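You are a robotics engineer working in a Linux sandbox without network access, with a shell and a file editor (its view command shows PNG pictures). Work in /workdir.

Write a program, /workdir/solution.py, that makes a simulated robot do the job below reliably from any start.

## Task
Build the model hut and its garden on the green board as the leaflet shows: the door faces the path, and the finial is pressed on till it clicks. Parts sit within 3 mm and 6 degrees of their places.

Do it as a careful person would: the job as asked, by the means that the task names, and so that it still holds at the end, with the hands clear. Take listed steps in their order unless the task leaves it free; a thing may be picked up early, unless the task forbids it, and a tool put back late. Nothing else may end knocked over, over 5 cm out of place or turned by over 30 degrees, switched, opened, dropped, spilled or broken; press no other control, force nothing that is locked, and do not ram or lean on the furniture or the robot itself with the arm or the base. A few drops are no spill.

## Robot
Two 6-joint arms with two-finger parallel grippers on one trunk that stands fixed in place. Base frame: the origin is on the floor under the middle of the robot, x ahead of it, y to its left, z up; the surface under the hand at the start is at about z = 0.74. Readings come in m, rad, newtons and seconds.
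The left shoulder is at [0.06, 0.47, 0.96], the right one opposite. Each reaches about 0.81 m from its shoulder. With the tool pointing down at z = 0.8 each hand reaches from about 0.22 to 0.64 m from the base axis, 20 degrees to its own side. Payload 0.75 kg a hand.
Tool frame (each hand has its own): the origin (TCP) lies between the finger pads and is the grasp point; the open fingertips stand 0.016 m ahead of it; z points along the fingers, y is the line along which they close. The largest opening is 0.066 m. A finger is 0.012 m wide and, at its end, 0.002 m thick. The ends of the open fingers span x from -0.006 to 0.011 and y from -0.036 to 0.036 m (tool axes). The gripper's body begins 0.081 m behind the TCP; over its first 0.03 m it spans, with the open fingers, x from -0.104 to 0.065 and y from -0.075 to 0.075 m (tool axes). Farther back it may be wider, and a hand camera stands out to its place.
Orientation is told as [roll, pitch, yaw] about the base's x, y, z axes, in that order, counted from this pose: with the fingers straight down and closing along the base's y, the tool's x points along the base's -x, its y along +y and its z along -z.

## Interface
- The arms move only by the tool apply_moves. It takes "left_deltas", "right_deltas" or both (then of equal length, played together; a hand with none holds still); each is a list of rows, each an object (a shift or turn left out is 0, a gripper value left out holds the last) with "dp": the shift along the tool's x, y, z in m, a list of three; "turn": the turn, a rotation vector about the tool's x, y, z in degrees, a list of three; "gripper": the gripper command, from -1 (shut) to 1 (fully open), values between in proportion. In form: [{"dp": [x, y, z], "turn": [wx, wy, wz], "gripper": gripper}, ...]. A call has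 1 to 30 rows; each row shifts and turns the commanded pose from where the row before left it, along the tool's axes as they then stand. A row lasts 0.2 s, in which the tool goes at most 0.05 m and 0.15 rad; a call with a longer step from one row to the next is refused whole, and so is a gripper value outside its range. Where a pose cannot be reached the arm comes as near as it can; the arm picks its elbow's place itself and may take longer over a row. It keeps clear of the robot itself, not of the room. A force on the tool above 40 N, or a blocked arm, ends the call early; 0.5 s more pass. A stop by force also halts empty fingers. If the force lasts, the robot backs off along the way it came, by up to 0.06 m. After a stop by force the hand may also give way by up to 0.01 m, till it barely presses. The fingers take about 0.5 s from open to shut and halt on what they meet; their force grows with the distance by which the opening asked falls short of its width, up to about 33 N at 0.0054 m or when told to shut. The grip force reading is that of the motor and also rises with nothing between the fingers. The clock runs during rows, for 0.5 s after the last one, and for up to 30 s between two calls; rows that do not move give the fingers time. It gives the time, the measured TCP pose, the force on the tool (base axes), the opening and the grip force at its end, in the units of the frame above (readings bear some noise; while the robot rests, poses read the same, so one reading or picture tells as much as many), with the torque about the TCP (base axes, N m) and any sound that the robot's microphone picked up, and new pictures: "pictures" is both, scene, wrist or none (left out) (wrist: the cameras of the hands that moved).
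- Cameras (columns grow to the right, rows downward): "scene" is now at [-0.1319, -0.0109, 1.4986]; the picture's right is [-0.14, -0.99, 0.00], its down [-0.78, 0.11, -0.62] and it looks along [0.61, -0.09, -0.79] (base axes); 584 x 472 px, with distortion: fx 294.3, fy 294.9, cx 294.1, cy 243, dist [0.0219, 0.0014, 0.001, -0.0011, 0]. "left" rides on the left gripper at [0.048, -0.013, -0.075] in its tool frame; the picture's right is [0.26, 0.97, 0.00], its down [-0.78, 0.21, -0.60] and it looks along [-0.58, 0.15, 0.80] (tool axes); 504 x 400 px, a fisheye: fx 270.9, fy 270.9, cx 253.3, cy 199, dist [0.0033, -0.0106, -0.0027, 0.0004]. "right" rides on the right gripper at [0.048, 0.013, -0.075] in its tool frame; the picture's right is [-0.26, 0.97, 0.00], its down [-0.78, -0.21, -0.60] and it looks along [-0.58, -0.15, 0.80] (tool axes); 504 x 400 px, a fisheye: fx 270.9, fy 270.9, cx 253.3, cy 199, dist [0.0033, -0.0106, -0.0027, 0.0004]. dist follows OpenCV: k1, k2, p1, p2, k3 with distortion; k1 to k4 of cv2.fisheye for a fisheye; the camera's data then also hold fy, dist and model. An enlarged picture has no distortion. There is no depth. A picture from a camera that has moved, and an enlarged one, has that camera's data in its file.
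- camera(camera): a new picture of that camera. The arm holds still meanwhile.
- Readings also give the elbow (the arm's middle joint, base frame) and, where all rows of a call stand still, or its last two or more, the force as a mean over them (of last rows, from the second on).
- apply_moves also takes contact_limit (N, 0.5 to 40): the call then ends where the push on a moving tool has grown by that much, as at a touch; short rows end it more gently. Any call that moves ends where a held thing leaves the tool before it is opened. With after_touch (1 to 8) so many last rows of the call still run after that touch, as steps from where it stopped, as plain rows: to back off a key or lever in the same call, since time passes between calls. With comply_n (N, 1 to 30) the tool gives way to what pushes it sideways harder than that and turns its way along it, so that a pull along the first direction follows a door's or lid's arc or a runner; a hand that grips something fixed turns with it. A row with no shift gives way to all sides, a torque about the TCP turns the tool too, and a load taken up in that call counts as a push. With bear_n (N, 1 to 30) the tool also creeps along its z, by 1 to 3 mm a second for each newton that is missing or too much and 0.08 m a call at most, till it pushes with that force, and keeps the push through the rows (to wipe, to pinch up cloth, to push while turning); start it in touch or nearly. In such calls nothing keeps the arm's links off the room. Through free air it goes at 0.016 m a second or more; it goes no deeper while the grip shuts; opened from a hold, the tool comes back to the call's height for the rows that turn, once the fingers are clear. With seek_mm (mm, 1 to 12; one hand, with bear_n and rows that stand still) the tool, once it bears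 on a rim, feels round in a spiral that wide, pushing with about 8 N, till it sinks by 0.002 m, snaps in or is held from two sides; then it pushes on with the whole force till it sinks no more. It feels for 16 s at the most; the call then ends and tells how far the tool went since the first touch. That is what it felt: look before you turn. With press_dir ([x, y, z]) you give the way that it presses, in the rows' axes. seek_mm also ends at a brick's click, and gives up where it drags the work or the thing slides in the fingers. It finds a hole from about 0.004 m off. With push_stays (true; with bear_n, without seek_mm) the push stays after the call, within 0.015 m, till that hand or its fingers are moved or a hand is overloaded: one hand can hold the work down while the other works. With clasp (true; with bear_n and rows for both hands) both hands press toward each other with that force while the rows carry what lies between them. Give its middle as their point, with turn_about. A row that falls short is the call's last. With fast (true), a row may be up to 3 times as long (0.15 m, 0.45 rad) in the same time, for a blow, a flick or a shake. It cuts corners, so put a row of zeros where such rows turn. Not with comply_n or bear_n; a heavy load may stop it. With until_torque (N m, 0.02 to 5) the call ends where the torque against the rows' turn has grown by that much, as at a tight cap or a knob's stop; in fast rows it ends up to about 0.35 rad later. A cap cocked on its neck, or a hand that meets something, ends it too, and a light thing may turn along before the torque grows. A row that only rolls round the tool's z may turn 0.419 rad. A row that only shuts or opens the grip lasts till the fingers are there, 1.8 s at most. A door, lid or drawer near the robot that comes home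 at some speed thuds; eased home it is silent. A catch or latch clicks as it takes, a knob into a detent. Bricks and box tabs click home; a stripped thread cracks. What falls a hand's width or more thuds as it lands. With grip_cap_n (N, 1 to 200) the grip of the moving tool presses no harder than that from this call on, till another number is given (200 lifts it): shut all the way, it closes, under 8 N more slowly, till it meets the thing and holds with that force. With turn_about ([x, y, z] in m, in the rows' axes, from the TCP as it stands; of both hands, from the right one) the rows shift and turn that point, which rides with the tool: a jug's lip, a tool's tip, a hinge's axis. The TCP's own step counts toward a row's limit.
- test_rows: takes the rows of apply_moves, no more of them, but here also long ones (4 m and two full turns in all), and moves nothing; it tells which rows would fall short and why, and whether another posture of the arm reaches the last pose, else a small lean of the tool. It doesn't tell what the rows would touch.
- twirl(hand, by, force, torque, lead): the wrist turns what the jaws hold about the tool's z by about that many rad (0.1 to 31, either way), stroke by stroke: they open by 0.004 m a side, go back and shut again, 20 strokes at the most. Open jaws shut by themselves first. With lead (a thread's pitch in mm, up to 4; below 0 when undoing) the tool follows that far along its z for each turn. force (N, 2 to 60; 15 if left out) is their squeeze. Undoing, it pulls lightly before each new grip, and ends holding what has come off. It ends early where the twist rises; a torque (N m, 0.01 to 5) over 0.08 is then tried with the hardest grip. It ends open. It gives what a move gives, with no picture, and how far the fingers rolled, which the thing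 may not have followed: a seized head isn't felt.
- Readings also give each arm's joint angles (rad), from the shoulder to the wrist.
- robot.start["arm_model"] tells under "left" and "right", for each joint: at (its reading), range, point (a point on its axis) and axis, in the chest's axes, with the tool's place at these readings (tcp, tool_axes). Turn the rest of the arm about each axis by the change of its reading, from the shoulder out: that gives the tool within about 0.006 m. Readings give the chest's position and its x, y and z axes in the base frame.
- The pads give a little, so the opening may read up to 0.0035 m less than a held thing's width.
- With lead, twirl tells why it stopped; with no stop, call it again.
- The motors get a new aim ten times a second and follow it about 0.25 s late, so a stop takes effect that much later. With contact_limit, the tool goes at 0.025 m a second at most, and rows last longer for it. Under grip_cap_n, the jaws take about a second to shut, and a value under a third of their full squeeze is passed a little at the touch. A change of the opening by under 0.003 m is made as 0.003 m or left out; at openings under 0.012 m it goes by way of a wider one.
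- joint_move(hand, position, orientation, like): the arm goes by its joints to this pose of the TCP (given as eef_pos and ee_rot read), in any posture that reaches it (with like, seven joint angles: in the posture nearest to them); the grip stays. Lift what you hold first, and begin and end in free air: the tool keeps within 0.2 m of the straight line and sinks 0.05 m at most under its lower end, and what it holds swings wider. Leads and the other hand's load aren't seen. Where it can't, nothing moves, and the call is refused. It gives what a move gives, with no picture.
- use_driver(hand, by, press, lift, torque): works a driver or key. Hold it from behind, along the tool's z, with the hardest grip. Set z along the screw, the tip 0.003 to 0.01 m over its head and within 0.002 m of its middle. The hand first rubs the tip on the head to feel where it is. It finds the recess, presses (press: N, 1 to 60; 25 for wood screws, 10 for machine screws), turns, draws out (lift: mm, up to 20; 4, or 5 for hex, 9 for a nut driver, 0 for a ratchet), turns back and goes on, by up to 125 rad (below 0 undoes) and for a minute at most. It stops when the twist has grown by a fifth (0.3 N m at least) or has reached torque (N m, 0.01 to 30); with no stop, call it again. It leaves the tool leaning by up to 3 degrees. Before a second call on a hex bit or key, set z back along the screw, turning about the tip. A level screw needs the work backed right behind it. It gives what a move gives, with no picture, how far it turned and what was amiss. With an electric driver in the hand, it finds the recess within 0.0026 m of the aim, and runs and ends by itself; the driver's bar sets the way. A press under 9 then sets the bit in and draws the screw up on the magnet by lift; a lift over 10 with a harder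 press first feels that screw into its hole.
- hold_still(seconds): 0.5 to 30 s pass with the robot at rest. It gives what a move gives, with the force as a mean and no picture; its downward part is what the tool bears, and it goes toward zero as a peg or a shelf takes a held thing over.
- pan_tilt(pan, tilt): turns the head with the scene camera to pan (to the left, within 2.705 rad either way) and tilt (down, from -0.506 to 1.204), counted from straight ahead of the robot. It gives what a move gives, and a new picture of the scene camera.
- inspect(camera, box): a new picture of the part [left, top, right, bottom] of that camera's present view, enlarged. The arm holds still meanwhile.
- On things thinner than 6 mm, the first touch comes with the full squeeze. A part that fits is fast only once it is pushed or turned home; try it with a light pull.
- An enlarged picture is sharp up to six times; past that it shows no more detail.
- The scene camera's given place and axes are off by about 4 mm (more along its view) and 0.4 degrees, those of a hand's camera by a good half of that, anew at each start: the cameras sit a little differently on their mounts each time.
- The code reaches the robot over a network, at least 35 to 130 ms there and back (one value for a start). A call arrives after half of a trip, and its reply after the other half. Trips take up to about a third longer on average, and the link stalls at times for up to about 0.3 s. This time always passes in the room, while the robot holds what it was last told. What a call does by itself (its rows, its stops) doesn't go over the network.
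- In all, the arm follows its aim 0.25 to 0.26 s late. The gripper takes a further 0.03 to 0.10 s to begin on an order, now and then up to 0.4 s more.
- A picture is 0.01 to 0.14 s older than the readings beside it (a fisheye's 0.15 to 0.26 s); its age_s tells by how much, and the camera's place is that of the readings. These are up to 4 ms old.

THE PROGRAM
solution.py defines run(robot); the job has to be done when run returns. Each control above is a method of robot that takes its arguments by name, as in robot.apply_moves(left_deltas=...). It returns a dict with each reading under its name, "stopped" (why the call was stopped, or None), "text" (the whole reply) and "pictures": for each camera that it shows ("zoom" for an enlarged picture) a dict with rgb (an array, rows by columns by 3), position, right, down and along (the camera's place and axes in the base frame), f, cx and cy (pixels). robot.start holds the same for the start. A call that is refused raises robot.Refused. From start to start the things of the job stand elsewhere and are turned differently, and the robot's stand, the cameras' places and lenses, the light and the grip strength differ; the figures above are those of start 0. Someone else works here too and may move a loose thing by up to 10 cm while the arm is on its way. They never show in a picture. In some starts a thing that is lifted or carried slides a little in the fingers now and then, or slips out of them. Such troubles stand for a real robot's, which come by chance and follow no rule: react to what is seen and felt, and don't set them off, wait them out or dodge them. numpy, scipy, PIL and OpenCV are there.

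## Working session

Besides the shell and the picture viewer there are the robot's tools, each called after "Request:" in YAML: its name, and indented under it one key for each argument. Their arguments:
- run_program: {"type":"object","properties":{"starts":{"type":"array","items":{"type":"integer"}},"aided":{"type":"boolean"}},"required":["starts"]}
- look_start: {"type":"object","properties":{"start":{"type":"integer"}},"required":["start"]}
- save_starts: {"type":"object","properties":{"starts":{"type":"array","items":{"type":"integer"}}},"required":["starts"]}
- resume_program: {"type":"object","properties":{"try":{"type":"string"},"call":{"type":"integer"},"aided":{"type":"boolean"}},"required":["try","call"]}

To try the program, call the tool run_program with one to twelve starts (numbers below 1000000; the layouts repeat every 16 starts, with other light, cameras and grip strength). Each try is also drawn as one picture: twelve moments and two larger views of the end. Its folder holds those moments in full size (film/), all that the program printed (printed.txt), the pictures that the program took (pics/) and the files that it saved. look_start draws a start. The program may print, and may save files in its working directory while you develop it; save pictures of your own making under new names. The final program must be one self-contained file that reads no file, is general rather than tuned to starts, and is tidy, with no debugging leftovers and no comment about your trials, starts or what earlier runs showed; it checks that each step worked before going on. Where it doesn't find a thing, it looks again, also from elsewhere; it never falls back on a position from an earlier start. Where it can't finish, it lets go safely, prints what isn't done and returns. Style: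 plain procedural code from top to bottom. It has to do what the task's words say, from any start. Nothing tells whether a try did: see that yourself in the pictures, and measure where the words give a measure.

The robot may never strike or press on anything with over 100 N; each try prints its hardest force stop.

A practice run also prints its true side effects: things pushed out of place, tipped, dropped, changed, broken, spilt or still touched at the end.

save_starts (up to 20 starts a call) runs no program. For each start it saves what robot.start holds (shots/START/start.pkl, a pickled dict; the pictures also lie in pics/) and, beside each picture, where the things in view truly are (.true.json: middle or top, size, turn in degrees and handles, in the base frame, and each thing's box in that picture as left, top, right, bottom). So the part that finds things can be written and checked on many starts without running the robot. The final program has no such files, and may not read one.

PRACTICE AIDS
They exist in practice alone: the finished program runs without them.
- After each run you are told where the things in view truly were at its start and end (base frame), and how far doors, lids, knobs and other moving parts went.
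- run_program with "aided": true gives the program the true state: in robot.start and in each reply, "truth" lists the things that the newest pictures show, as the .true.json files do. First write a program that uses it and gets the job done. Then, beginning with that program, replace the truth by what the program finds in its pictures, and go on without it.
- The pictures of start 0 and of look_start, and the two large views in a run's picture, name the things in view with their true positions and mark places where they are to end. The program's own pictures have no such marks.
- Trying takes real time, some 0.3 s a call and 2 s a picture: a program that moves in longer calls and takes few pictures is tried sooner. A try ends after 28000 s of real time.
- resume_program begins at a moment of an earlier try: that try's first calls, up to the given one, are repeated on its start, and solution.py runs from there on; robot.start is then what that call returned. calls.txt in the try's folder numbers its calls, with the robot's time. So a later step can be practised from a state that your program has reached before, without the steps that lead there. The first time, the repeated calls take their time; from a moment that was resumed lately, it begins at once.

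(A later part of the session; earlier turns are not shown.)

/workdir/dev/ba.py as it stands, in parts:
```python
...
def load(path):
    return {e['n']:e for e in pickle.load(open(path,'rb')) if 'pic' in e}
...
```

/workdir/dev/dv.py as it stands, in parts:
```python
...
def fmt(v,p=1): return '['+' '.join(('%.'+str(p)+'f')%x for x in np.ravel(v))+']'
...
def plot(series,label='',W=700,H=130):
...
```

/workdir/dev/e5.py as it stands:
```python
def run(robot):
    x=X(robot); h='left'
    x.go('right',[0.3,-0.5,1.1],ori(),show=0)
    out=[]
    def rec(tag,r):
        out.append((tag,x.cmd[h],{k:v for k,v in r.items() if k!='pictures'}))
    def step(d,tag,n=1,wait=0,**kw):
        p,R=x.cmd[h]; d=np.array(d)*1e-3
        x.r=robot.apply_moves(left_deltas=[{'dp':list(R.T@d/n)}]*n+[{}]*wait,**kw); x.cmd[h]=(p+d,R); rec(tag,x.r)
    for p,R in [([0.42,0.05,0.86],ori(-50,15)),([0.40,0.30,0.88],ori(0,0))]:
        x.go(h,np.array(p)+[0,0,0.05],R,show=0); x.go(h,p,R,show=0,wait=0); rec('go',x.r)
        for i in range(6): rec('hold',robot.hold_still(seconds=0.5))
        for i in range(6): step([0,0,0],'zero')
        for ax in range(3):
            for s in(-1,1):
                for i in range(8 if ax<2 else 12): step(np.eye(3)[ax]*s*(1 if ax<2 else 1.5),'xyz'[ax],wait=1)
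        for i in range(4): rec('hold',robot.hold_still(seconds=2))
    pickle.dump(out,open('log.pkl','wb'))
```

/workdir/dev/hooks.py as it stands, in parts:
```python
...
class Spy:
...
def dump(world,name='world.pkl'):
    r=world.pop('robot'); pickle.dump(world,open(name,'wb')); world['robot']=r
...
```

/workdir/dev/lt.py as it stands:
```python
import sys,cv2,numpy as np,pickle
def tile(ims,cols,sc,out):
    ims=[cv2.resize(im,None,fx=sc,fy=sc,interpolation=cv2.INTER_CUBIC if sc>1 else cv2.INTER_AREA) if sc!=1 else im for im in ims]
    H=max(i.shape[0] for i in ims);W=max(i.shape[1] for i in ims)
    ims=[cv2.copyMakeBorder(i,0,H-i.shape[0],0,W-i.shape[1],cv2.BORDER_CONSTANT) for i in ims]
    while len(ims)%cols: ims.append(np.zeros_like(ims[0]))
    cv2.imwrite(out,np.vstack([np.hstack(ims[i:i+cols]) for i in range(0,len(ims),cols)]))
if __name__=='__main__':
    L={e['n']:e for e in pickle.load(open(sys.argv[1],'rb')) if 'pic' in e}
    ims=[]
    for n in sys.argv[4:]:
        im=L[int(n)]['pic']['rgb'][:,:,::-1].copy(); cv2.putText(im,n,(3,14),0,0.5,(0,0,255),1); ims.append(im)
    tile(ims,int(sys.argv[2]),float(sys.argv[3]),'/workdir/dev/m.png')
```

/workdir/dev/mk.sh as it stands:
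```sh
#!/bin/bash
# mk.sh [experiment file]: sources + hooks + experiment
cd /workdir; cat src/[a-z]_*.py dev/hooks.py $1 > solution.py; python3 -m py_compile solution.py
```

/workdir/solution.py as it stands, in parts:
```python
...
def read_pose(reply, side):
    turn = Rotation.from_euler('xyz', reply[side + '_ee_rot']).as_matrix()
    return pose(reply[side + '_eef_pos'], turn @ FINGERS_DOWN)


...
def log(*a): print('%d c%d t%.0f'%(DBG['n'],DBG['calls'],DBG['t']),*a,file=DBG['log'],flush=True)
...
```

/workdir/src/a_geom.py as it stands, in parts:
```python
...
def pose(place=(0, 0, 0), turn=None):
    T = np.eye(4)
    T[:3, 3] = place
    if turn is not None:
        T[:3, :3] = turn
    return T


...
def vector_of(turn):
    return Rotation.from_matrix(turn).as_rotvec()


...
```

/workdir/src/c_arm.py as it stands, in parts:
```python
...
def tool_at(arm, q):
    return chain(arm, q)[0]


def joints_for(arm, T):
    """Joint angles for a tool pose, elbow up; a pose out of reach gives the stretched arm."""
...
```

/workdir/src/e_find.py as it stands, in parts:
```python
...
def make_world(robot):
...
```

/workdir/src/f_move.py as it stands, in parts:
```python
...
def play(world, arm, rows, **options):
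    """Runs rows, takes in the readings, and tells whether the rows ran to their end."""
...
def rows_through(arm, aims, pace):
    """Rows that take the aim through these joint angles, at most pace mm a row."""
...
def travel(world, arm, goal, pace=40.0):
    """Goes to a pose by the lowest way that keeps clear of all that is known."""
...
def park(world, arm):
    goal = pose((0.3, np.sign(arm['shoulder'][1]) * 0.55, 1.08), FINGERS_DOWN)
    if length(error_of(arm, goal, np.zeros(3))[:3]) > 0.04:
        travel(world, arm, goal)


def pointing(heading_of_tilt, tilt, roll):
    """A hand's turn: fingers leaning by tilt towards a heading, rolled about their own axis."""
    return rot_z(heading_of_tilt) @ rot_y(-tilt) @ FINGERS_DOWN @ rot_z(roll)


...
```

View /workdir/dev/m.png

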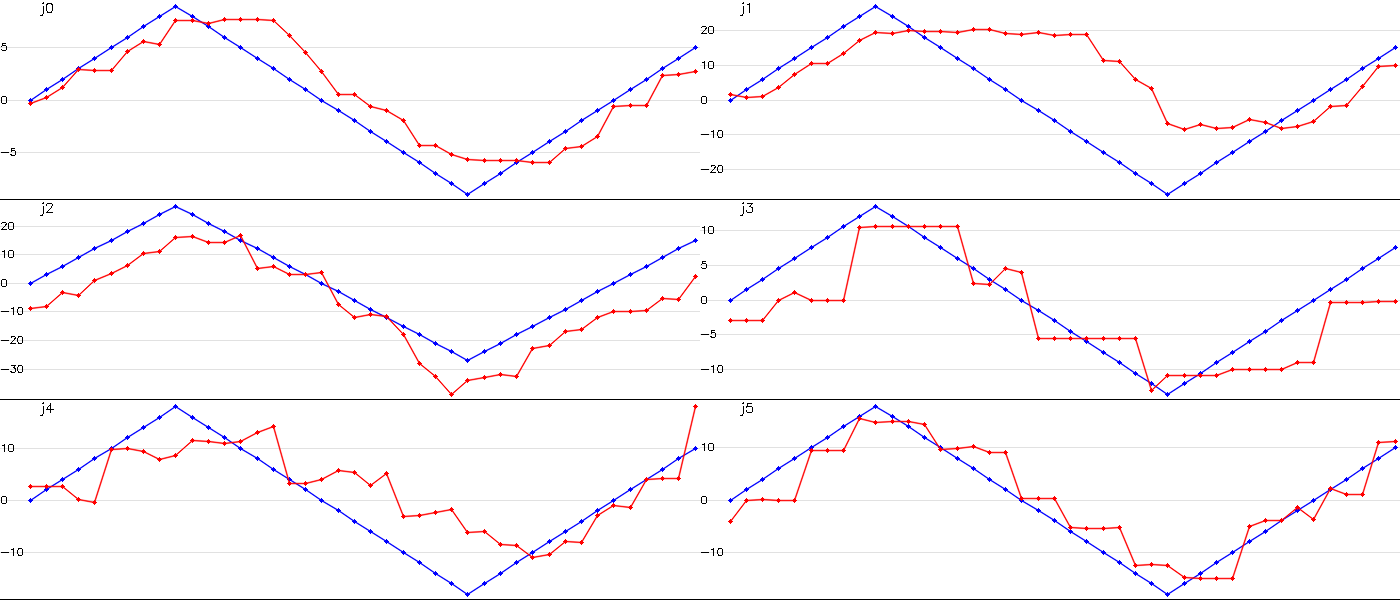

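```bash
cd /workdir; cat > dev/a5.py <<'E'
exec(open('/workdir/dev/dv.py').read())
L=pickle.load(open('/workdir/runs/010_start0/out.pkl','rb'))
arm={'shoulder':np.array([0.06,0.47,0.96])}
for j in map(int,sys.argv[1:]):
    E=[e for e in L if e[0]=='j%d'%j]
    p=E[0]
    for e in E[:30]:
        A=tool_at(arm,e[1]); Q=tool_at(arm,e[2])
        print(j,'dq',fmt((e[2]-p[2])*1e3,0),'lag',fmt((e[1]-e[2])*1e3,0),'dp',fmt((Q-A)[:3,3]*1e3),'dr',fmt(vector_of(Q[:3,:3]@A[:3,:3].T)*1e3,0),'F',fmt(e[4],0),'%.2f'%(e[5]-p[5])); p=e
E
python3 dev/a5.py 2 3 4
```

```text
2 dq [0 0 0 0 0 0] lag [-1 -2 9 3 -10 1] dp [0.1 -0.2 1.7] dr [-0 4 2] F [-13 15 -3] 0.00
2 dq [-0 -0 1 2 -2 -1] lag [-0 -1 11 1 -8 2] dp [0.8 -1.0 2.7] dr [-3 -0 3] F [0 -0 3] 1.00
2 dq [0 0 5 -0 -5 0] lag [-1 -1 9 1 -3 2] dp [1.2 -1.2 2.3] dr [-5 -2 3] F [-4 4 0] 0.90
2 dq [0 1 -1 -2 2 1] lag [-1 -2 13 3 -5 0] dp [1.6 -1.6 3.1] dr [-7 -2 2] F [2 -3 3] 1.00
2 dq [-0 0 5 1 1 0] lag [-1 -2 11 2 -6 0] dp [1.2 -1.0 2.2] dr [-4 -1 2] F [5 -6 4] 0.90
2 dq [-0 1 2 -2 -2 1] lag [-1 -3 11 4 -3 -1] dp [1.4 -1.7 2.0] dr [-6 -1 1] F [3 -2 4] 1.00
2 dq [-0 -0 3 1 -1 -1] lag [-1 -3 12 3 -3 -0] dp [1.5 -1.8 2.4] dr [-6 -2 1] F [5 -5 4] 1.00
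2 dq [-0 -1 4 0 -2 -2] lag [-0 -2 10 3 -1 2] dp [1.5 -2.0 2.5] dr [-8 -3 3] F [5 -4 2] 1.00
2 dq [-0 1 0 1 1 1] lag [-0 -2 13 2 -1 1] dp [1.8 -2.3 3.0] dr [-8 -5 2] F [4 -5 3] 0.90
2 dq [1 -0 5 -3 -1 3] lag [-2 -2 11 5 -1 -2] dp [1.8 -1.8 2.4] dr [-8 -2 1] F [2 -4 2] 1.00
2 dq [-1 0 0 1 1 -1] lag [-1 -2 8 3 -2 -1] dp [0.9 -1.0 1.1] dr [-4 0 1] F [-4 4 0] 1.00
2 dq [-0 1 -2 1 3 -2] lag [-1 -4 7 2 -5 1] dp [0.4 -0.5 0.0] dr [-0 3 2] F [1 0 1] 0.90
2 dq [0 0 0 0 -0 -0] lag [-1 -4 4 2 -5 1] dp [-0.1 0.1 -1.1] dr [2 5 2] F [-3 4 1] 1.00
2 dq [0 -2 2 -1 2 1] lag [-1 -2 -2 3 -7 0] dp [-1.3 1.2 -2.1] dr [6 9 1] F [-11 11 -3] 0.90
2 dq [-1 2 -12 3 3 -2] lag [-0 -4 7 -0 -10 2] dp [-0.1 0.3 -0.1] dr [4 4 2] F [0 0 2] 1.00
2 dq [-0 -0 1 1 -3 -1] lag [0 -3 3 -1 -7 3] dp [-0.3 0.6 -1.1] dr [5 4 2] F [-4 5 -2] 1.00
2 dq [0 0 -3 -1 5 1] lag [-0 -4 3 -0 -12 2] dp [-1.0 1.3 -1.7] dr [9 9 2] F [-10 11 -3] 1.00
2 dq [-0 -0 -0 -2 -9 -1] lag [-0 -4 0 1 -2 2] dp [-0.5 0.3 -2.2] dr [3 5 3] F [4 -3 3] 0.90
2 dq [-0 -1 1 0 -0 -0] lag [-0 -3 -4 1 -2 2] dp [-1.1 1.0 -3.2] dr [5 8 3] F [-9 8 -3] 1.00
2 dq [-0 1 -11 1 8 -1] lag [-0 -4 4 0 -10 3] dp [-0.6 0.6 -1.4] dr [6 7 3] F [-10 12 -3] 1.00
2 dq [0 -0 -4 -2 3 2] lag [-1 -4 6 2 -12 1] dp [-0.7 0.8 -0.9] dr [6 9 2] F [-11 12 -3] 0.90
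2 dq [-1 -1 1 4 -2 -3] lag [0 -3 2 -2 -10 4] dp [-0.9 1.3 -1.8] dr [9 7 3] F [-8 8 -1] 1.00
2 dq [1 0 -1 -3 -6 1] lag [-0 -4 -0 0 -4 3] dp [-0.6 0.9 -2.5] dr [5 6 3] F [-6 7 0] 0.90
2 dq [-0 1 -6 1 2 -1] lag [-0 -4 3 -0 -6 4] dp [-0.4 0.5 -1.9] dr [5 6 4] F [-11 12 -4] 1.00
2 dq [0 1 -10 -1 8 0] lag [-0 -6 10 0 -14 3] dp [-0.3 0.3 -0.7] dr [6 8 4] F [-12 12 -3] 1.00
2 dq [-0 -0 -5 0 2 -1] lag [-0 -5 12 -0 -15 4] dp [-0.2 0.3 0.1] dr [6 7 4] F [-13 14 -3] 1.00
2 dq [0 1 -6 -2 2 3] lag [-0 -6 15 2 -18 1] dp [-0.1 -0.0 0.6] dr [5 8 2] F [-9 10 -0] 0.90
2 dq [-0 -2 5 3 -12 -1] lag [-0 -4 7 -1 -6 2] dp [0.5 -0.2 -0.3] dr [2 2 2] F [3 -4 2] 1.00
2 dq [-0 -0 1 1 -4 -1] lag [0 -4 9 -2 -2 3] dp [1.3 -1.0 0.7] dr [-1 -2 3] F [7 -7 3] 1.00
2 dq [-0 1 1 0 5 -1] lag [0 -6 11 -2 -8 4] dp [0.8 -0.5 0.1] dr [2 1 4] F [-4 3 -2] 0.90
3 dq [0 0 0 0 0 0] lag [-0 -5 10 3 -5 3] dp [0.6 -1.3 0.3] dr [-3 2 3] F [6 -7 2] 0.00
3 dq [-0 -0 1 0 -1 -0] lag [-0 -5 8 4 -4 3] dp [0.3 -1.4 0.1] dr [-4 3 3] F [7 -8 3] 1.00
3 dq [-0 -0 1 0 -1 -0] lag [-0 -4 7 6 -3 3] dp [-0.0 -1.5 0.0] dr [-5 5 4] F [5 -5 3] 0.90
3 dq [0 2 -3 3 3 1] lag [-0 -6 10 5 -6 1] dp [0.3 -1.4 -0.1] dr [-2 4 3] F [-1 2 -0] 1.00
3 dq [-0 -1 1 1 -1 -1] lag [0 -5 9 5 -5 2] dp [0.1 -1.5 -0.2] dr [-3 5 3] F [2 -1 0] 1.00
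3 dq [0 -0 1 -1 0 1] lag [-0 -5 8 8 -5 1] dp [-0.2 -1.5 -0.3] dr [-4 7 3] F [1 -1 0] 1.00
3 dq [0 0 0 0 -0 -0] lag [-0 -5 8 9 -4 1] dp [-0.4 -1.7 -0.4] dr [-5 8 3] F [1 -2 1] 0.90
3 dq [0 -0 1 -0 -0 0] lag [-0 -5 8 11 -4 1] dp [-0.6 -1.8 -0.5] dr [-6 9 4] F [1 -2 1] 1.00
3 dq [-0 1 -0 11 -1 -3] lag [-0 -6 8 2 -3 4] dp [0.6 -1.0 -0.6] dr [-1 2 4] F [5 -4 3] 0.90
3 dq [-0 -0 1 0 -0 -0] lag [0 -5 7 3 -3 4] dp [0.3 -1.2 -0.7] dr [-2 3 5] F [5 -5 2] 1.00
3 dq [0 -0 1 -0 -1 0] lag [-0 -5 6 2 -2 4] dp [0.5 -0.9 -0.9] dr [-1 2 4] F [4 -5 2] 1.10
3 dq [-0 -0 1 0 -0 -0] lag [0 -5 6 -0 -1 4] dp [0.6 -0.7 -1.0] dr [-0 1 4] F [4 -3 2] 0.90
3 dq [-0 -1 2 0 -1 -0] lag [0 -5 4 -2 0 4] dp [0.6 -0.4 -1.3] dr [1 0 4] F [8 -8 2] 1.00
3 dq [0 -0 1 -0 -0 0] lag [0 -4 3 -3 1 4] dp [0.8 -0.1 -1.4] dr [2 -1 3] F [6 -8 1] 1.00
3 dq [-0 -0 1 0 -0 -0] lag [0 -4 2 -5 1 4] dp [0.9 0.0 -1.5] dr [3 -2 3] F [4 -4 1] 0.90
3 dq [-0 1 -2 -8 8 0] lag [0 -6 4 2 -7 4] dp [-0.8 0.0 -2.1] dr [4 8 4] F [-7 7 -2] 1.00
3 dq [0 0 -1 -0 0 0] lag [0 -6 5 1 -8 4] dp [-0.5 0.2 -2.0] dr [5 7 4] F [-7 7 -2] 1.00
3 dq [-1 -0 1 2 -1 -2] lag [1 -5 4 -3 -7 6] dp [-0.3 0.3 -1.9] dr [7 4 4] F [-7 8 -2] 0.90
3 dq [0 -0 1 -1 -1 0] lag [1 -5 4 -4 -6 5] dp [-0.0 0.5 -1.8] dr [7 3 4] F [-3 4 0] 1.00
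3 dq [1 0 -1 -10 -2 3] lag [-0 -5 5 4 -3 2] dp [-0.2 -0.8 -1.4] dr [-1 6 3] F [6 -6 4] 1.00
3 dq [-0 -0 1 0 -0 -0] lag [0 -5 4 3 -3 2] dp [-0.1 -0.6 -1.5] dr [0 5 3] F [5 -6 1] 0.90
3 dq [0 -0 1 -0 -0 0] lag [-0 -5 3 1 -2 2] dp [0.1 -0.3 -1.6] dr [1 3 2] F [3 -4 1] 1.00
3 dq [0 0 0 0 0 0] lag [-0 -5 3 -0 -2 2] dp [0.2 -0.1 -1.6] dr [2 2 2] F [3 -4 2] 1.00
3 dq [0 0 0 0 -0 -0] lag [-0 -5 3 -2 -2 2] dp [0.4 0.1 -1.7] dr [3 1 2] F [-1 2 -1] 1.00
3 dq [-0 -0 0 0 -0 -0] lag [0 -4 3 -3 -2 2] dp [0.5 0.2 -1.7] dr [4 0 1] F [6 -6 2] 0.90
3 dq [0 0 0 0 0 0] lag [0 -4 3 -5 -2 2] dp [0.7 0.4 -1.7] dr [5 -1 1] F [-0 0 0] 1.00
3 dq [1 0 -5 -7 12 1] lag [-1 -5 8 1 -13 2] dp [-0.5 0.7 -0.9] dr [7 8 2] F [-11 10 -3] 0.90
3 dq [-1 -0 -0 2 -1 -2] lag [0 -5 8 -3 -13 3] dp [-0.2 0.8 -0.7] dr [8 5 2] F [-9 10 -3] 1.00
3 dq [0 0 -1 -0 0 0] lag [-0 -5 8 -1 -13 3] dp [-0.3 0.6 -0.6] dr [7 6 3] F [-7 8 -2] 1.00
3 dq [-0 0 -1 0 0 -0] lag [0 -5 9 0 -14 3] dp [-0.5 0.3 -0.5] dr [6 7 3] F [-6 7 -1] 0.90
4 dq [0 0 0 0 0 0] lag [-0 -6 4 4 -3 2] dp [-0.4 -0.6 -2.2] dr [0 7 3] F [-2 2 -0] 0.00
4 dq [0 0 0 0 0 0] lag [-0 -6 4 4 -1 2] dp [-0.2 -0.9 -2.1] dr [-1 5 3] F [-3 2 -2] 1.00
4 dq [0 0 0 0 0 0] lag [-0 -6 4 4 1 2] dp [0.1 -1.2 -2.0] dr [-3 4 3] F [-1 2 -0] 1.00
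4 dq [0 -1 5 0 -2 0] lag [-1 -4 -1 4 6 2] dp [0.1 -0.8 -2.6] dr [-3 3 3] F [9 -9 2] 0.90
4 dq [-0 -0 1 0 -1 -0] lag [-0 -4 -2 4 8 2] dp [0.3 -1.0 -2.6] dr [-5 2 3] F [8 -9 1] 1.00
4 dq [0 1 -2 2 10 1] lag [-1 -5 0 2 0 1] dp [-0.0 0.2 -2.7] dr [2 4 2] F [1 -0 0] 1.00
4 dq [-1 -0 0 1 0 -3] lag [-0 -5 0 1 2 3] dp [0.0 -0.2 -2.5] dr [1 3 4] F [0 -1 0] 0.90
4 dq [-0 -0 1 0 -1 -0] lag [-0 -4 -1 1 5 3] dp [0.2 -0.4 -2.5] dr [-1 2 3] F [8 -8 1] 1.00
4 dq [-0 -0 2 0 -2 -0] lag [-0 -4 -3 1 8 3] dp [0.4 -0.6 -2.8] dr [-2 0 3] F [8 -9 2] 1.00
4 dq [1 0 -0 -2 1 0] lag [-1 -4 -3 3 9 3] dp [0.5 -0.8 -2.8] dr [-4 1 4] F [8 -9 2] 1.00
4 dq [-1 1 -2 1 3 -2] lag [1 -5 -1 1 4 5] dp [-0.1 -0.8 -2.9] dr [-1 3 4] F [8 -8 2] 0.90
4 dq [0 0 0 0 -0 -0] lag [1 -5 -1 1 3 5] dp [-0.4 -0.5 -3.1] dr [0 4 4] F [4 -4 1] 1.00
4 dq [-0 -1 1 0 -0 -0] lag [1 -5 -2 1 1 5] dp [-0.8 -0.1 -3.2] dr [2 5 4] F [-3 2 -2] 1.00
4 dq [-0 0 -1 0 0 -0] lag [1 -5 -1 1 -1 5] dp [-1.0 0.1 -3.2] dr [3 7 4] F [-2 3 -2] 0.90
4 dq [-0 -0 0 1 2 -1] lag [1 -4 -1 0 -5 5] dp [-1.6 0.6 -3.3] dr [7 9 4] F [-8 8 -4] 1.00
4 dq [0 0 -1 -0 1 0] lag [1 -5 -0 0 -8 5] dp [-1.8 0.8 -3.2] dr [8 10 4] F [-8 8 -3] 1.00
4 dq [1 -1 1 -4 -11 2] lag [-0 -4 -1 4 1 4] dp [-0.7 -0.2 -2.6] dr [-0 7 5] F [1 -3 2] 0.90
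4 dq [0 0 0 0 0 0] lag [-0 -4 -1 4 -1 4] dp [-1.0 0.1 -2.7] dr [1 8 5] F [0 -2 1] 1.00
4 dq [0 0 -1 -0 1 0] lag [-0 -4 0 4 -4 4] dp [-1.1 0.3 -2.7] dr [3 9 5] F [-4 5 -1] 1.00
4 dq [0 1 -3 -0 2 0] lag [-0 -5 3 4 -8 4] dp [-1.2 0.4 -2.5] dr [4 11 5] F [-11 11 -3] 0.90
4 dq [-0 0 -1 2 -0 2] lag [0 -5 4 2 -9 2] dp [-1.1 0.5 -2.2] dr [6 9 2] F [-4 3 -0] 1.00
4 dq [0 -1 2 -1 -3 1] lag [-0 -4 2 3 -9 1] dp [-1.2 0.8 -2.2] dr [6 10 3] F [-4 3 0] 1.00
4 dq [0 1 -4 -0 2 0] lag [-0 -5 5 3 -13 1] dp [-1.2 0.8 -1.9] dr [7 12 3] F [-9 10 -2] 0.90
4 dq [-0 -0 1 -2 -8 -2] lag [-0 -5 5 5 -7 3] dp [-0.8 -0.3 -1.6] dr [1 9 4] F [0 0 1] 1.00
4 dq [0 0 -0 -0 0 0] lag [-0 -5 5 5 -9 3] dp [-1.0 -0.0 -1.8] dr [3 10 4] F [-1 -1 1] 1.00
4 dq [-0 0 -1 0 0 -0] lag [-0 -6 6 5 -12 3] dp [-1.3 0.2 -1.8] dr [4 12 4] F [-8 9 -2] 0.90
4 dq [0 0 -1 -0 1 0] lag [-0 -6 7 5 -14 3] dp [-1.4 0.3 -1.8] dr [6 13 4] F [-7 8 -2] 1.00
4 dq [-0 -1 2 2 -4 0] lag [0 -5 5 3 -12 3] dp [-1.2 0.5 -1.7] dr [6 10 3] F [-6 5 -0] 1.00
4 dq [-0 0 -1 0 0 -0] lag [0 -5 6 2 -10 3] dp [-0.9 0.1 -1.6] dr [5 9 3] F [-6 6 -0] 1.00
4 dq [0 -1 2 -1 -3 1] lag [-0 -4 4 4 -5 2] dp [-0.6 -0.1 -1.4] dr [1 7 3] F [-2 3 1] 0.90
```

```bash
cd /workdir; cat > dev/e8.py <<'E'
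def run(robot):
    world=make_world(Spy(robot)); out=[]; rng=np.random.default_rng(0)
    arm,other=world['arms']; park(world,other)
    def go(aims,tag,rest=0):
        rows=rows_through(arm,aims,40)+[{}]*rest
        play(world,arm,rows); out.append((tag,joints_for(arm,arm['aim']),arm['q'].copy(),np.array(world['reply']['left_joint angles']),arm['force'],world['reply']['t']))
    R=np.eye(6)[5]
    for T in [pose((0.45,0.05,0.93),pointing(-0.8,0.3,0.5))]:
        travel(world,arm,T); a=joints_for(arm,arm['aim']); go([a],'start')
        for j in range(6):
            st=[1,3,3,1.5,2,2][j]*1e-3
            for s,n in((1,10),(-1,18),(1,14)):
                for i in range(n):
                    a=a+np.eye(6)[j]*st*s; go([a+R*0.028,a],'j%d'%j,1)
        for d in (0.012,0.018,0.04):
            for s,n in((1,10),(-1,18),(1,14)):
                for i in range(n):
                    a=a+np.eye(6)[4]*0.002*s; go([a+R*d,a],'d%g'%d,0)
    pickle.dump(out,open('out.pkl','wb'))
E
dev/mk.sh dev/e8.py
```

```text
(no output)
```

Request:
run_program:
  starts: [0]

```text
start 0: the program ran to its end; ended at 426 s after 381 calls; force stops 0; side effects: none; picture: runs/011_start0/film.png
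truly, at the start (base frame, m): green garden board middle [0.44, -0.047, 0.75], turned -86.0 degrees; grooved corner post middle [0.52, 0.345, 0.784], turned -90.0 degrees; grooved corner post middle [0.52, 0.285, 0.784], turned -90.0 degrees; grooved corner post middle [0.52, 0.225, 0.784], turned -90.0 degrees; grooved corner post middle [0.52, 0.165, 0.784], turned -90.0 degrees; plain wall panel middle [0.455, 0.2, 0.779], turned -90.0 degrees; window wall panel middle [0.39, 0.31, 0.779], turned -90.0 degrees; window wall panel middle [0.455, 0.31, 0.779], turned -90.0 degrees; door wall panel middle [0.39, 0.2, 0.779], turned -90.0 degrees; large roof tier middle [0.476, -0.301, 0.765], turned -83.0 degrees; medium roof tier middle [0.312, -0.317, 0.761], turned -83.0 degrees; small roof tier middle [0.296, -0.456, 0.763], turned -83.0 degrees; tree trunk middle [0.538, -0.434, 0.791], turned -83.0 degrees; wide tree crown middle [0.406, -0.452, 0.756], turned -83.0 degrees; small tree crown middle [0.482, -0.441, 0.758], turned -83.0 degrees; rain barrel middle [0.27, 0.31, 0.765], turned -90.0 degrees
truly, at the end (base frame, m): green garden board middle [0.44, -0.047, 0.75], turned -86.0 degrees; grooved corner post middle [0.52, 0.345, 0.784], turned -90.0 degrees; grooved corner post middle [0.52, 0.285, 0.784], turned -90.0 degrees; grooved corner post middle [0.52, 0.225, 0.784], turned -90.0 degrees; grooved corner post middle [0.52, 0.165, 0.784], turned -90.0 degrees; plain wall panel middle [0.455, 0.2, 0.779], turned -90.0 degrees; window wall panel middle [0.39, 0.31, 0.779], turned -90.0 degrees; window wall panel middle [0.455, 0.31, 0.779], turned -90.0 degrees; door wall panel middle [0.39, 0.2, 0.779], turned -90.0 degrees; large roof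 tier middle [0.476, -0.301, 0.765], turned -83.0 degrees; medium roof tier middle [0.312, -0.317, 0.761], turned -83.0 degrees; small roof tier middle [0.296, -0.456, 0.763], turned -83.0 degrees; tree trunk middle [0.538, -0.434, 0.791], turned -83.0 degrees; wide tree crown middle [0.406, -0.452, 0.756], turned -83.0 degrees; small tree crown middle [0.482, -0.441, 0.758], turned -83.0 degrees; rain barrel middle [0.27, 0.31, 0.765], turned -90.0 degrees
```

```bash
cd /workdir; cat > dev/a4.py <<'E'
exec(open('/workdir/dev/dv.py').read())
L=pickle.load(open(sorted(glob.glob('/workdir/runs/*/out.pkl'))[-1],'rb'))
ims=[]
for tag in dict.fromkeys(e[0] for e in L[1:]):
    j=int(tag[1]) if tag[0]=='j' else 4
    E=[e for e in L if e[0]==tag]
    a=np.array([e[1][j] for e in E]); Q=np.array([e[2] for e in E]); q=Q[:,j]
    ims.append(plot([(a-a[0])*1e3,(q-a[0])*1e3],tag,600,170))
    print(tag,'rms step of joints',fmt(np.sqrt((np.diff(Q,axis=0)**2).mean(0))*1e3))
tile(ims,2,1,'/workdir/dev/m.png')
E
python3 dev/a4.py
```

```text
j0 rms step of joints [1.3 0.8 2.1 2.3 3.6 4.4]
j1 rms step of joints [0.4 2.6 1.7 2.5 3.7 3.3]
j2 rms step of joints [0.4 0.9 4.0 2.5 3.2 3.7]
j3 rms step of joints [0.5 0.9 1.9 2.4 3.7 4.2]
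j4 rms step of joints [0.4 0.9 2.1 2.1 5.2 4.1]
j5 rms step of joints [0.3 0.7 1.4 2.2 4.6 4.6]
d0.012 rms step of joints [0.4 0.9 1.7 2.2 4.0 3.8]
d0.018 rms step of joints [0.4 0.8 1.6 2.6 4.4 3.3]
d0.04 rms step of joints [0.4 0.6 1.2 2.4 4.0 4.0]
```

View /workdir/dev/m.png

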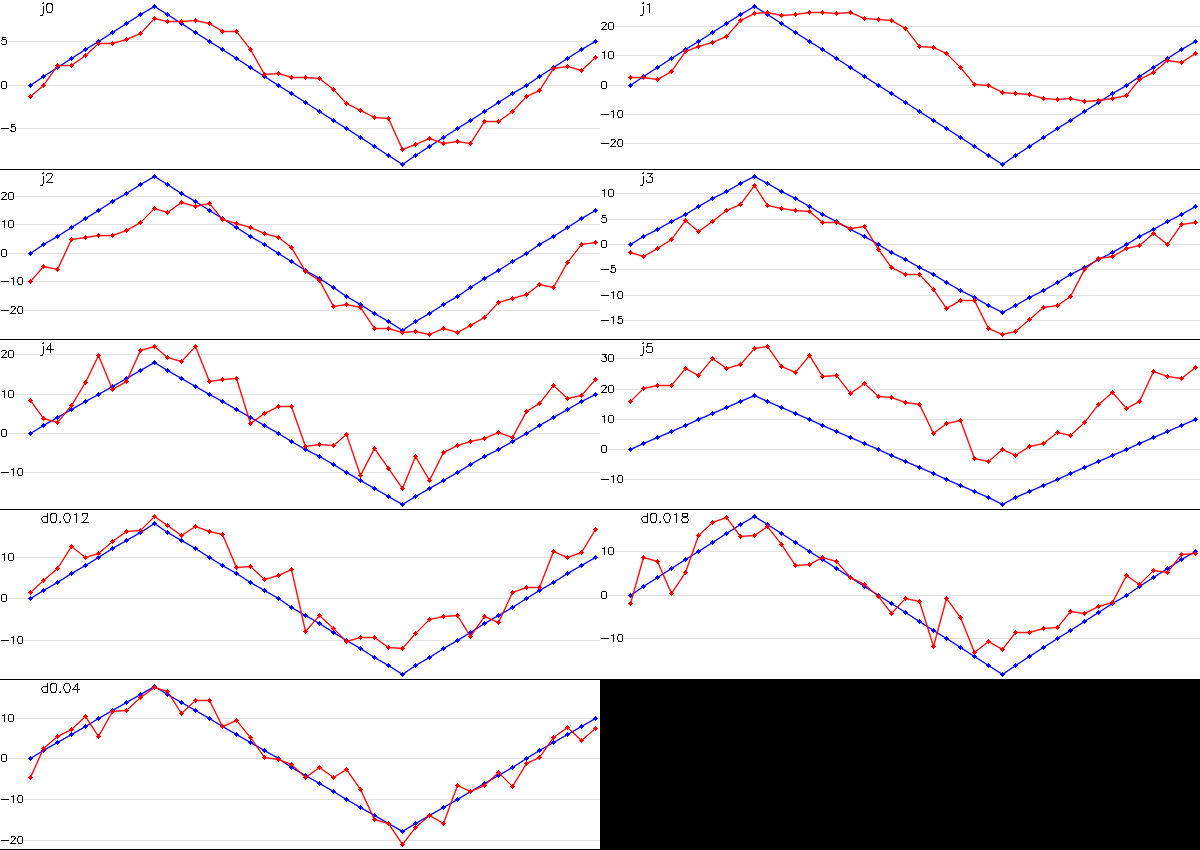

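```bash
cd /workdir; cat > dev/a5.py <<'E'
exec(open('/workdir/dev/dv.py').read())
L=pickle.load(open('/workdir/runs/011_start0/out.pkl','rb'))
arm={'shoulder':np.array([0.06,0.47,0.96])}
for tag in dict.fromkeys(e[0] for e in L[1:]):
    E=[e for e in L if e[0]==tag]; lag=np.array([e[1]-e[2] for e in E])*1e3
    print(tag,fmt(lag.mean(0)),fmt(lag.std(0)), 'dt %.2f'%np.diff([e[5] for e in E]).mean())
E=[e for e in L if e[0]=='j5']; p=E[0]
for e in E[:20]:
    A=tool_at(arm,e[1]); Q=tool_at(arm,e[2])
    print('lag',fmt((e[1]-e[2])*1e3,0),'readq',fmt((e[3][[0,1,3,4,5,6]]*[1,1,-1,1,1,1]-p[3][[0,1,3,4,5,6]]*[1,1,-1,1,1,1])*1e3,0),'dq',fmt((e[2]-p[2])*1e3,0),'dp',fmt((Q-A)[:3,3]*1e3),'dr',fmt(vector_of(Q[:3,:3]@A[:3,:3].T)*1e3,0),'F',fmt(e[4],0)); p=e
E
python3 dev/a5.py; sed -n 100,104p runs/011_start0/calls.txt
```

```text
j0 [-0.3 -3.7 5.5 3.2 -5.8 -6.1] [2.0 1.1 2.1 1.7 2.9 3.4] dt 1.17
j1 [-0.2 -8.6 3.3 3.5 -4.2 -11.1] [0.6 11.1 2.4 1.9 3.1 2.8] dt 1.18
j2 [-0.7 -2.4 6.5 3.6 -6.0 -14.7] [0.3 2.1 6.1 1.8 2.6 3.1] dt 1.17
j3 [-0.1 -5.5 5.0 2.6 -4.4 -14.8] [0.4 0.7 2.1 1.7 2.8 3.4] dt 1.17
j4 [0.2 -6.3 4.4 2.5 -4.6 -16.0] [0.3 0.6 1.6 1.9 3.3 3.5] dt 1.17
j5 [0.4 -6.3 3.7 2.2 -3.9 -16.5] [0.3 0.6 1.2 1.6 2.8 2.9] dt 1.17
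d0.012 [0.5 -5.3 2.1 2.3 -3.4 -18.8] [0.3 0.7 1.7 2.0 2.9 2.3] dt 0.97
d0.018 [0.5 -4.6 -0.9 1.6 -1.4 -18.0] [0.4 0.7 2.1 2.2 3.6 2.7] dt 0.98
d0.04 [0.4 -3.7 -2.1 0.8 -0.1 -17.6] [0.4 0.6 1.1 1.7 2.7 3.3] dt 0.99
lag [-0 -7 6 2 -5 -16] readq [0 0 0 0 0 0] dq [0 0 0 0 0 0] dp [-0.1 -0.3 -2.3] dr [6 3 -15] F [-3 3 -0]
lag [0 -6 4 1 -4 -18] readq [0 0 0 0 2 -5] dq [-0 -1 2 1 -1 4] dp [-0.2 -0.1 -2.3] dr [7 2 -17] F [-5 6 -2]
lag [-0 -6 1 3 -3 -17] readq [0 0 -2 2 0 -2] dq [0 -0 2 -2 -1 1] dp [-0.6 -0.0 -3.0] dr [6 4 -16] F [-2 1 -1]
lag [-0 -6 1 3 -3 -15] readq [0 0 0 0 0 0] dq [0 0 0 0 0 0] dp [-0.6 -0.0 -3.0] dr [6 4 -14] F [-4 4 -2]
lag [-0 -7 4 4 -4 -19] readq [0 0 0 0 -2 -3] dq [0 1 -3 -1 1 6] dp [-0.5 -0.4 -2.8] dr [6 4 -17] F [0 1 -1]
lag [1 -8 4 1 -1 -14] readq [0 0 -2 -2 -3 0] dq [-1 1 0 4 -4 -2] dp [0.1 -0.7 -3.0] dr [5 1 -14] F [1 -0 -2]
lag [1 -7 5 2 -11 -18] readq [0 0 4 2 10 -6] dq [-0 -1 -1 -2 10 6] dp [-1.4 0.4 -3.0] dr [12 8 -17] F [-9 10 -3]
lag [1 -7 4 1 1 -13] readq [0 0 -2 -2 -10 2] dq [-0 -1 1 2 -12 -3] dp [0.3 -1.0 -2.4] dr [3 -1 -13] F [9 -10 3]
lag [1 -6 3 1 -6 -12] readq [0 0 0 2 7 -2] dq [0 -0 1 -0 7 1] dp [-0.8 0.2 -2.9] dr [9 5 -12] F [1 -1 0]
lag [1 -5 1 2 0 -15] readq [0 0 0 0 -5 -3] dq [-0 -1 2 -1 -6 5] dp [-0.5 -0.5 -2.8] dr [5 1 -15] F [-0 -1 0]
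lag [0 -5 1 5 -5 -18] readq [0 0 0 2 7 0] dq [1 -0 0 -4 5 1] dp [-1.5 0.1 -3.1] dr [7 7 -17] F [-2 3 -2]
lag [0 -6 2 -0 -2 -14] readq [0 0 0 -4 -6 5] dq [-0 1 -1 6 -3 -7] dp [-0.3 0.1 -3.0] dr [7 2 -13] F [1 -1 -1]
lag [0 -7 3 2 -3 -14] readq [0 0 0 2 0 2] dq [0 0 -1 -2 0 -2] dp [-0.3 -0.3 -2.8] dr [5 3 -13] F [-3 5 -2]
lag [0 -6 3 3 -4 -21] readq [0 0 0 0 2 -5] dq [0 -0 1 -0 2 5] dp [-0.6 -0.0 -2.8] dr [8 3 -20] F [-7 7 -2]
lag [0 -6 4 2 -9 -16] readq [0 0 2 0 5 7] dq [-0 -0 -1 0 5 -7] dp [-1.1 0.3 -2.5] dr [9 6 -15] F [-10 10 -3]
lag [0 -7 5 5 -2 -18] readq [0 0 -2 2 -8 0] dq [0 1 -1 -3 -7 0] dp [-0.4 -1.1 -2.7] dr [3 3 -17] F [-1 0 -1]
lag [-0 -5 2 2 1 -15] readq [0 0 0 -4 0 7] dq [0 -2 3 3 -2 -6] dp [-0.0 -0.3 -2.6] dr [4 1 -14] F [0 1 -1]
lag [-0 -7 5 3 -9 -20] readq [0 0 0 2 5 -4] dq [-0 1 -3 -1 10 3] dp [-0.9 0.4 -2.8] dr [10 6 -18] F [-0 0 0]
lag [-0 -6 4 3 -7 -18] readq [0 0 0 0 0 4] dq [-0 -1 1 0 -2 -4] dp [-0.8 0.3 -2.7] dr [9 5 -16] F [-4 5 -2]
lag [1 -6 3 5 -5 -19] readq [0 0 0 2 -2 0] dq [-1 -0 0 -2 -2 -0] dp [-1.2 -0.6 -2.7] dr [6 5 -18] F [-0 0 0]
100 120.9 s apply_moves
101 122.1 s apply_moves
102 123.3 s apply_moves
103 124.4 s apply_moves
104 125.6 s apply_moves
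```

```bash
cd /workdir; ls runs/00[4-7]*/*.pkl; cat > dev/a6.py <<'E'
exec(open('/workdir/dev/dv.py').read())
for f in glob.glob('/workdir/runs/00*/log.pkl'):
    if 'hold_still(seconds=0.5)' in open(f.replace('log.pkl','solution.py')).read(): break
print(f); L=pickle.load(open(f,'rb'))
arm={'shoulder':np.array([0.06,0.47,0.96])}
p=None
for tag,(cp,cR),r in L[:75]:
    A=pose(cp,cR); Q=read_pose(r,'left'); a=joints_for(arm,A); q=joints_for(arm,Q)
    if p is not None and tag not in('hold','zero'): print(tag,'da',fmt((a-p[0])*1e3,0),'dq',fmt((q-p[1])*1e3,0),'lag',fmt((a-q)*1e3,0),'dp',fmt((Q-p[2])[:3,3]*1e3),'F',fmt(r['left_force'],0))
    p=a,q,Q
E
python3 dev/a6.py
```

```text
runs/005_start0/log.pkl
runs/006_start0/log.pkl
runs/006_start14/log.pkl
runs/006_start7/log.pkl
runs/007_start7/log.pkl
/workdir/runs/007_start7/log.pkl
x da [-2 -2 4 0 -2 -2] dq [-0 -1 7 1 -3 0] lag [-3 -10 21 -1 -13 -4] dp [-0.9 1.1 -1.6] F [5 -6 2]
x da [-2 -2 4 0 -2 -2] dq [0 1 3 -0 -2 0] lag [-5 -12 21 -0 -13 -6] dp [-0.4 0.6 -1.3] F [5 -6 2]
x da [-2 -2 4 0 -2 -2] dq [-1 -1 5 -1 -4 -2] lag [-5 -14 20 1 -11 -6] dp [-1.1 0.2 -1.3] F [7 -8 1]
x da [-2 -2 4 0 -2 -2] dq [-4 -1 10 3 -1 -8] lag [-2 -15 14 -2 -11 -0] dp [-3.1 1.0 -2.7] F [10 -10 -1]
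x da [-2 -2 4 1 -2 -2] dq [-1 1 1 -0 -1 1] lag [-3 -19 16 -1 -12 -3] dp [-0.5 0.1 -1.1] F [10 -12 -1]
x da [-2 -2 4 1 -2 -2] dq [-1 -2 6 0 -4 -2] lag [-4 -19 14 -1 -10 -3] dp [-1.2 0.4 -1.0] F [9 -11 -2]
x da [-2 -2 4 1 -2 -2] dq [-3 0 4 1 -2 -3] lag [-3 -21 13 -2 -10 -2] dp [-1.6 -0.2 -1.3] F [10 -12 -2]
x da [-2 -2 4 1 -2 -2] dq [-1 -1 6 0 -4 -1] lag [-3 -23 11 -1 -7 -2] dp [-1.0 0.5 -1.3] F [12 -14 -2]
x da [2 2 -4 -1 2 2] dq [0 -0 -0 -0 0 0] lag [-2 -20 7 -2 -6 -1] dp [0.0 0.0 0.1] F [6 -5 -4]
x da [2 2 -4 -1 2 2] dq [-0 -1 1 0 -1 -0] lag [0 -18 3 -3 -3 1] dp [0.0 -0.1 0.2] F [-2 2 -3]
x da [2 2 -4 -1 2 2] dq [0 -0 -1 -0 1 0] lag [1 -16 0 -3 -2 3] dp [0.2 0.0 0.3] F [-1 1 -3]
x da [2 2 -4 -1 2 2] dq [0 1 -3 -0 1 0] lag [3 -14 -0 -3 -1 4] dp [0.6 -0.6 0.7] F [-4 6 -4]
x da [2 2 -4 -0 2 2] dq [2 -2 -2 -1 3 3] lag [2 -10 -2 -3 -3 3] dp [0.7 0.5 1.3] F [-6 6 -4]
x da [2 2 -4 -0 2 2] dq [1 1 -4 2 2 0] lag [2 -9 -2 -6 -3 4] dp [1.5 0.0 0.9] F [-6 6 -4]
x da [2 2 -4 -0 2 2] dq [1 1 -8 -2 4 5] lag [3 -8 2 -4 -5 2] dp [1.3 -1.0 1.8] F [-9 8 -2]
x da [2 2 -4 -0 2 2] dq [0 -1 -1 1 -2 -0] lag [4 -5 -1 -5 -1 4] dp [0.8 -0.4 0.9] F [-8 9 -1]
y da [-1 3 -5 0 2 -2] dq [-0 -1 -1 -0 -0 -0] lag [3 -1 -5 -5 1 2] dp [0.2 -0.3 0.9] F [-10 10 -0]
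y da [-1 3 -5 0 2 -2] dq [0 2 -7 -1 6 -1] lag [1 -0 -2 -4 -3 2] dp [0.7 -0.7 1.2] F [-10 10 -1]
y da [-1 3 -5 0 2 -2] dq [-0 -0 -7 -0 2 1] lag [-0 3 0 -3 -3 -1] dp [1.0 -1.4 2.3] F [-8 9 1]
y da [-1 3 -5 0 2 -1] dq [0 0 -0 -0 -0 0] lag [-2 5 -4 -2 -0 -2] dp [0.1 0.0 -0.1] F [-8 10 1]
y da [-1 3 -5 0 2 -1] dq [-0 2 -4 0 2 -0] lag [-3 6 -5 -2 -0 -4] dp [0.3 -0.5 0.1] F [-10 13 1]
y da [-1 3 -5 0 2 -1] dq [-0 1 -1 0 -0 -0] lag [-4 7 -9 -2 2 -5] dp [0.1 -0.2 -0.3] F [-9 11 2]
y da [-1 3 -5 0 2 -1] dq [-1 2 -3 -1 2 -1] lag [-4 8 -11 -0 3 -6] dp [-0.3 -0.9 0.1] F [-10 13 -1]
y da [-1 3 -5 0 2 -1] dq [-2 3 -3 1 -0 -4] lag [-3 8 -12 -1 5 -3] dp [-0.2 -1.0 -0.7] F [-10 13 0]
y da [1 -3 5 -0 -2 1] dq [0 0 -1 -0 0 0] lag [-2 5 -7 -2 2 -1] dp [0.1 -0.1 0.0] F [-9 11 -0]
y da [1 -3 5 -0 -2 1] dq [-0 0 -1 0 0 -0] lag [-1 2 -1 -2 -0 0] dp [0.0 -0.1 0.1] F [-8 10 -0]
y da [1 -3 5 -0 -2 1] dq [0 -0 0 -0 -0 1] lag [0 -1 3 -2 -2 0] dp [0.0 0.0 0.0] F [-1 1 1]
y da [1 -3 5 -0 -2 1] dq [0 1 2 -0 2 1] lag [2 -4 6 -2 -6 1] dp [-0.6 0.7 -1.0] F [6 -7 2]
y da [1 -3 5 -0 -2 1] dq [0 -0 4 2 -4 -1] lag [3 -6 7 -5 -5 3] dp [0.1 0.7 -0.9] F [2 -4 1]
y da [1 -3 5 -0 -2 2] dq [1 1 0 -1 2 0] lag [3 -10 11 -4 -9 5] dp [-0.2 0.5 -0.7] F [7 -9 1]
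y da [1 -3 5 -0 -2 2] dq [2 -1 7 -1 -3 2] lag [3 -11 9 -4 -7 4] dp [-0.1 1.6 -1.3] F [8 -10 0]
y da [1 -3 5 -0 -2 2] dq [1 2 -0 0 1 3] lag [3 -15 14 -5 -10 3] dp [0.4 0.6 -0.8] F [8 -10 0]
z da [0 2 2 -0 -4 0] dq [1 -0 3 -0 -3 1] lag [2 -12 13 -5 -11 1] dp [0.2 0.7 -0.7] F [6 -7 0]
z da [0 2 2 -0 -4 0] dq [0 -1 3 -0 -6 2] lag [1 -9 11 -4 -9 -0] dp [0.3 -0.2 -0.1] F [7 -8 0]
z da [0 2 2 -0 -4 0] dq [0 -0 2 -0 -4 0] lag [1 -7 11 -4 -9 -0] dp [0.1 -0.1 -0.4] F [6 -8 1]
z da [0 2 2 -0 -4 0] dq [0 -0 1 -1 -4 0] lag [1 -5 11 -3 -8 -0] dp [0.3 -0.3 -0.1] F [6 -6 1]
z da [0 2 2 -0 -4 0] dq [0 -0 3 -0 -5 0] lag [1 -2 10 -3 -7 -1] dp [0.1 0.1 -0.6] F [5 -6 4]
z da [0 2 2 -0 -4 0] dq [-0 0 0 1 -3 -1] lag [1 -0 11 -4 -8 1] dp [0.2 -0.3 -0.1] F [2 -2 3]
z da [0 2 1 -0 -4 0] dq [0 2 -2 -0 -1 0] lag [1 0 14 -4 -11 0] dp [0.4 -0.4 -0.2] F [3 -4 3]
z da [0 2 1 -0 -4 0] dq [0 0 2 -1 -4 1] lag [1 2 14 -3 -11 -1] dp [0.1 -0.2 -0.5] F [0 -1 5]
z da [0 2 1 -0 -4 0] dq [0 -0 4 -0 -4 0] lag [0 5 12 -3 -11 -1] dp [-0.2 0.5 -1.0] F [2 -3 4]
z da [0 2 1 -0 -4 0] dq [-0 3 0 0 -3 -0] lag [0 4 13 -3 -11 -1] dp [0.1 -0.2 -1.6] F [1 0 4]
z da [0 2 1 -0 -4 0] dq [-0 2 1 0 -3 -0] lag [1 4 13 -3 -12 -1] dp [-0.1 -0.1 -1.3] F [0 -2 4]
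z da [0 2 1 -0 -4 0] dq [0 0 4 -0 -6 1] lag [0 6 10 -3 -9 -1] dp [0.1 0.2 -1.2] F [1 -3 5]
z da [0 -2 -1 0 4 -0] dq [0 -0 2 -0 -1 0] lag [0 4 7 -3 -4 -1] dp [-0.1 0.2 -0.3] F [2 -1 3]
z da [0 -2 -1 0 4 -0] dq [-0 1 -1 0 2 -0] lag [0 1 7 -3 -3 -1] dp [-0.1 0.1 -0.2] F [0 -2 2]
z da [0 -2 -1 0 4 -0] dq [-0 0 1 0 1 -0] lag [0 -2 5 -3 0 -1] dp [-0.4 0.3 -0.4] F [0 -1 1]
z da [0 -2 -1 0 4 -0] dq [-0 -1 0 0 5 -0] lag [1 -3 3 -3 -1 -1] dp [-0.7 0.8 -0.1] F [-0 1 -0]
z da [0 -2 -1 0 4 -0] dq [0 0 -1 0 5 0] lag [0 -6 3 -3 -3 -1] dp [-0.3 0.5 -0.1] F [-3 3 -1]
z da [0 -2 -1 0 4 -0] dq [0 -0 1 -0 0 0] lag [0 -8 0 -3 1 -1] dp [-0.2 0.3 -0.1] F [1 1 -2]
z da [0 -2 -2 0 4 -0] dq [-1 0 -0 2 4 -1] lag [1 -10 -1 -4 -0 0] dp [-0.5 0.5 -0.1] F [-5 6 -3]
z da [0 -2 -2 0 4 -0] dq [0 -1 0 0 3 0] lag [1 -11 -3 -4 0 0] dp [-0.4 0.5 0.1] F [-6 6 -4]
z da [0 -2 -2 0 4 -0] dq [-0 1 -3 0 4 -0] lag [1 -14 -1 -5 0 0] dp [0.0 0.0 0.2] F [-2 3 -4]
z da [0 -2 -2 0 4 -0] dq [0 -0 -0 -1 3 1] lag [0 -16 -3 -3 1 -1] dp [-0.2 0.3 0.2] F [-1 2 -5]
z da [0 -2 -2 0 4 -0] dq [-0 0 -2 0 3 -0] lag [0 -19 -2 -3 1 -1] dp [-0.1 0.1 0.2] F [-0 0 -5]
z da [0 -2 -2 0 4 -0] dq [-1 -1 1 2 5 -3] lag [1 -19 -6 -5 0 2] dp [-0.9 0.9 0.1] F [-1 3 -7]
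go da [397 -400 565 4 96 -477] dq [397 -420 547 -8 109 -469] lag [1 4 19 7 -14 -6] dp [-16.0 245.0 35.3] F [2 -1 6]
```

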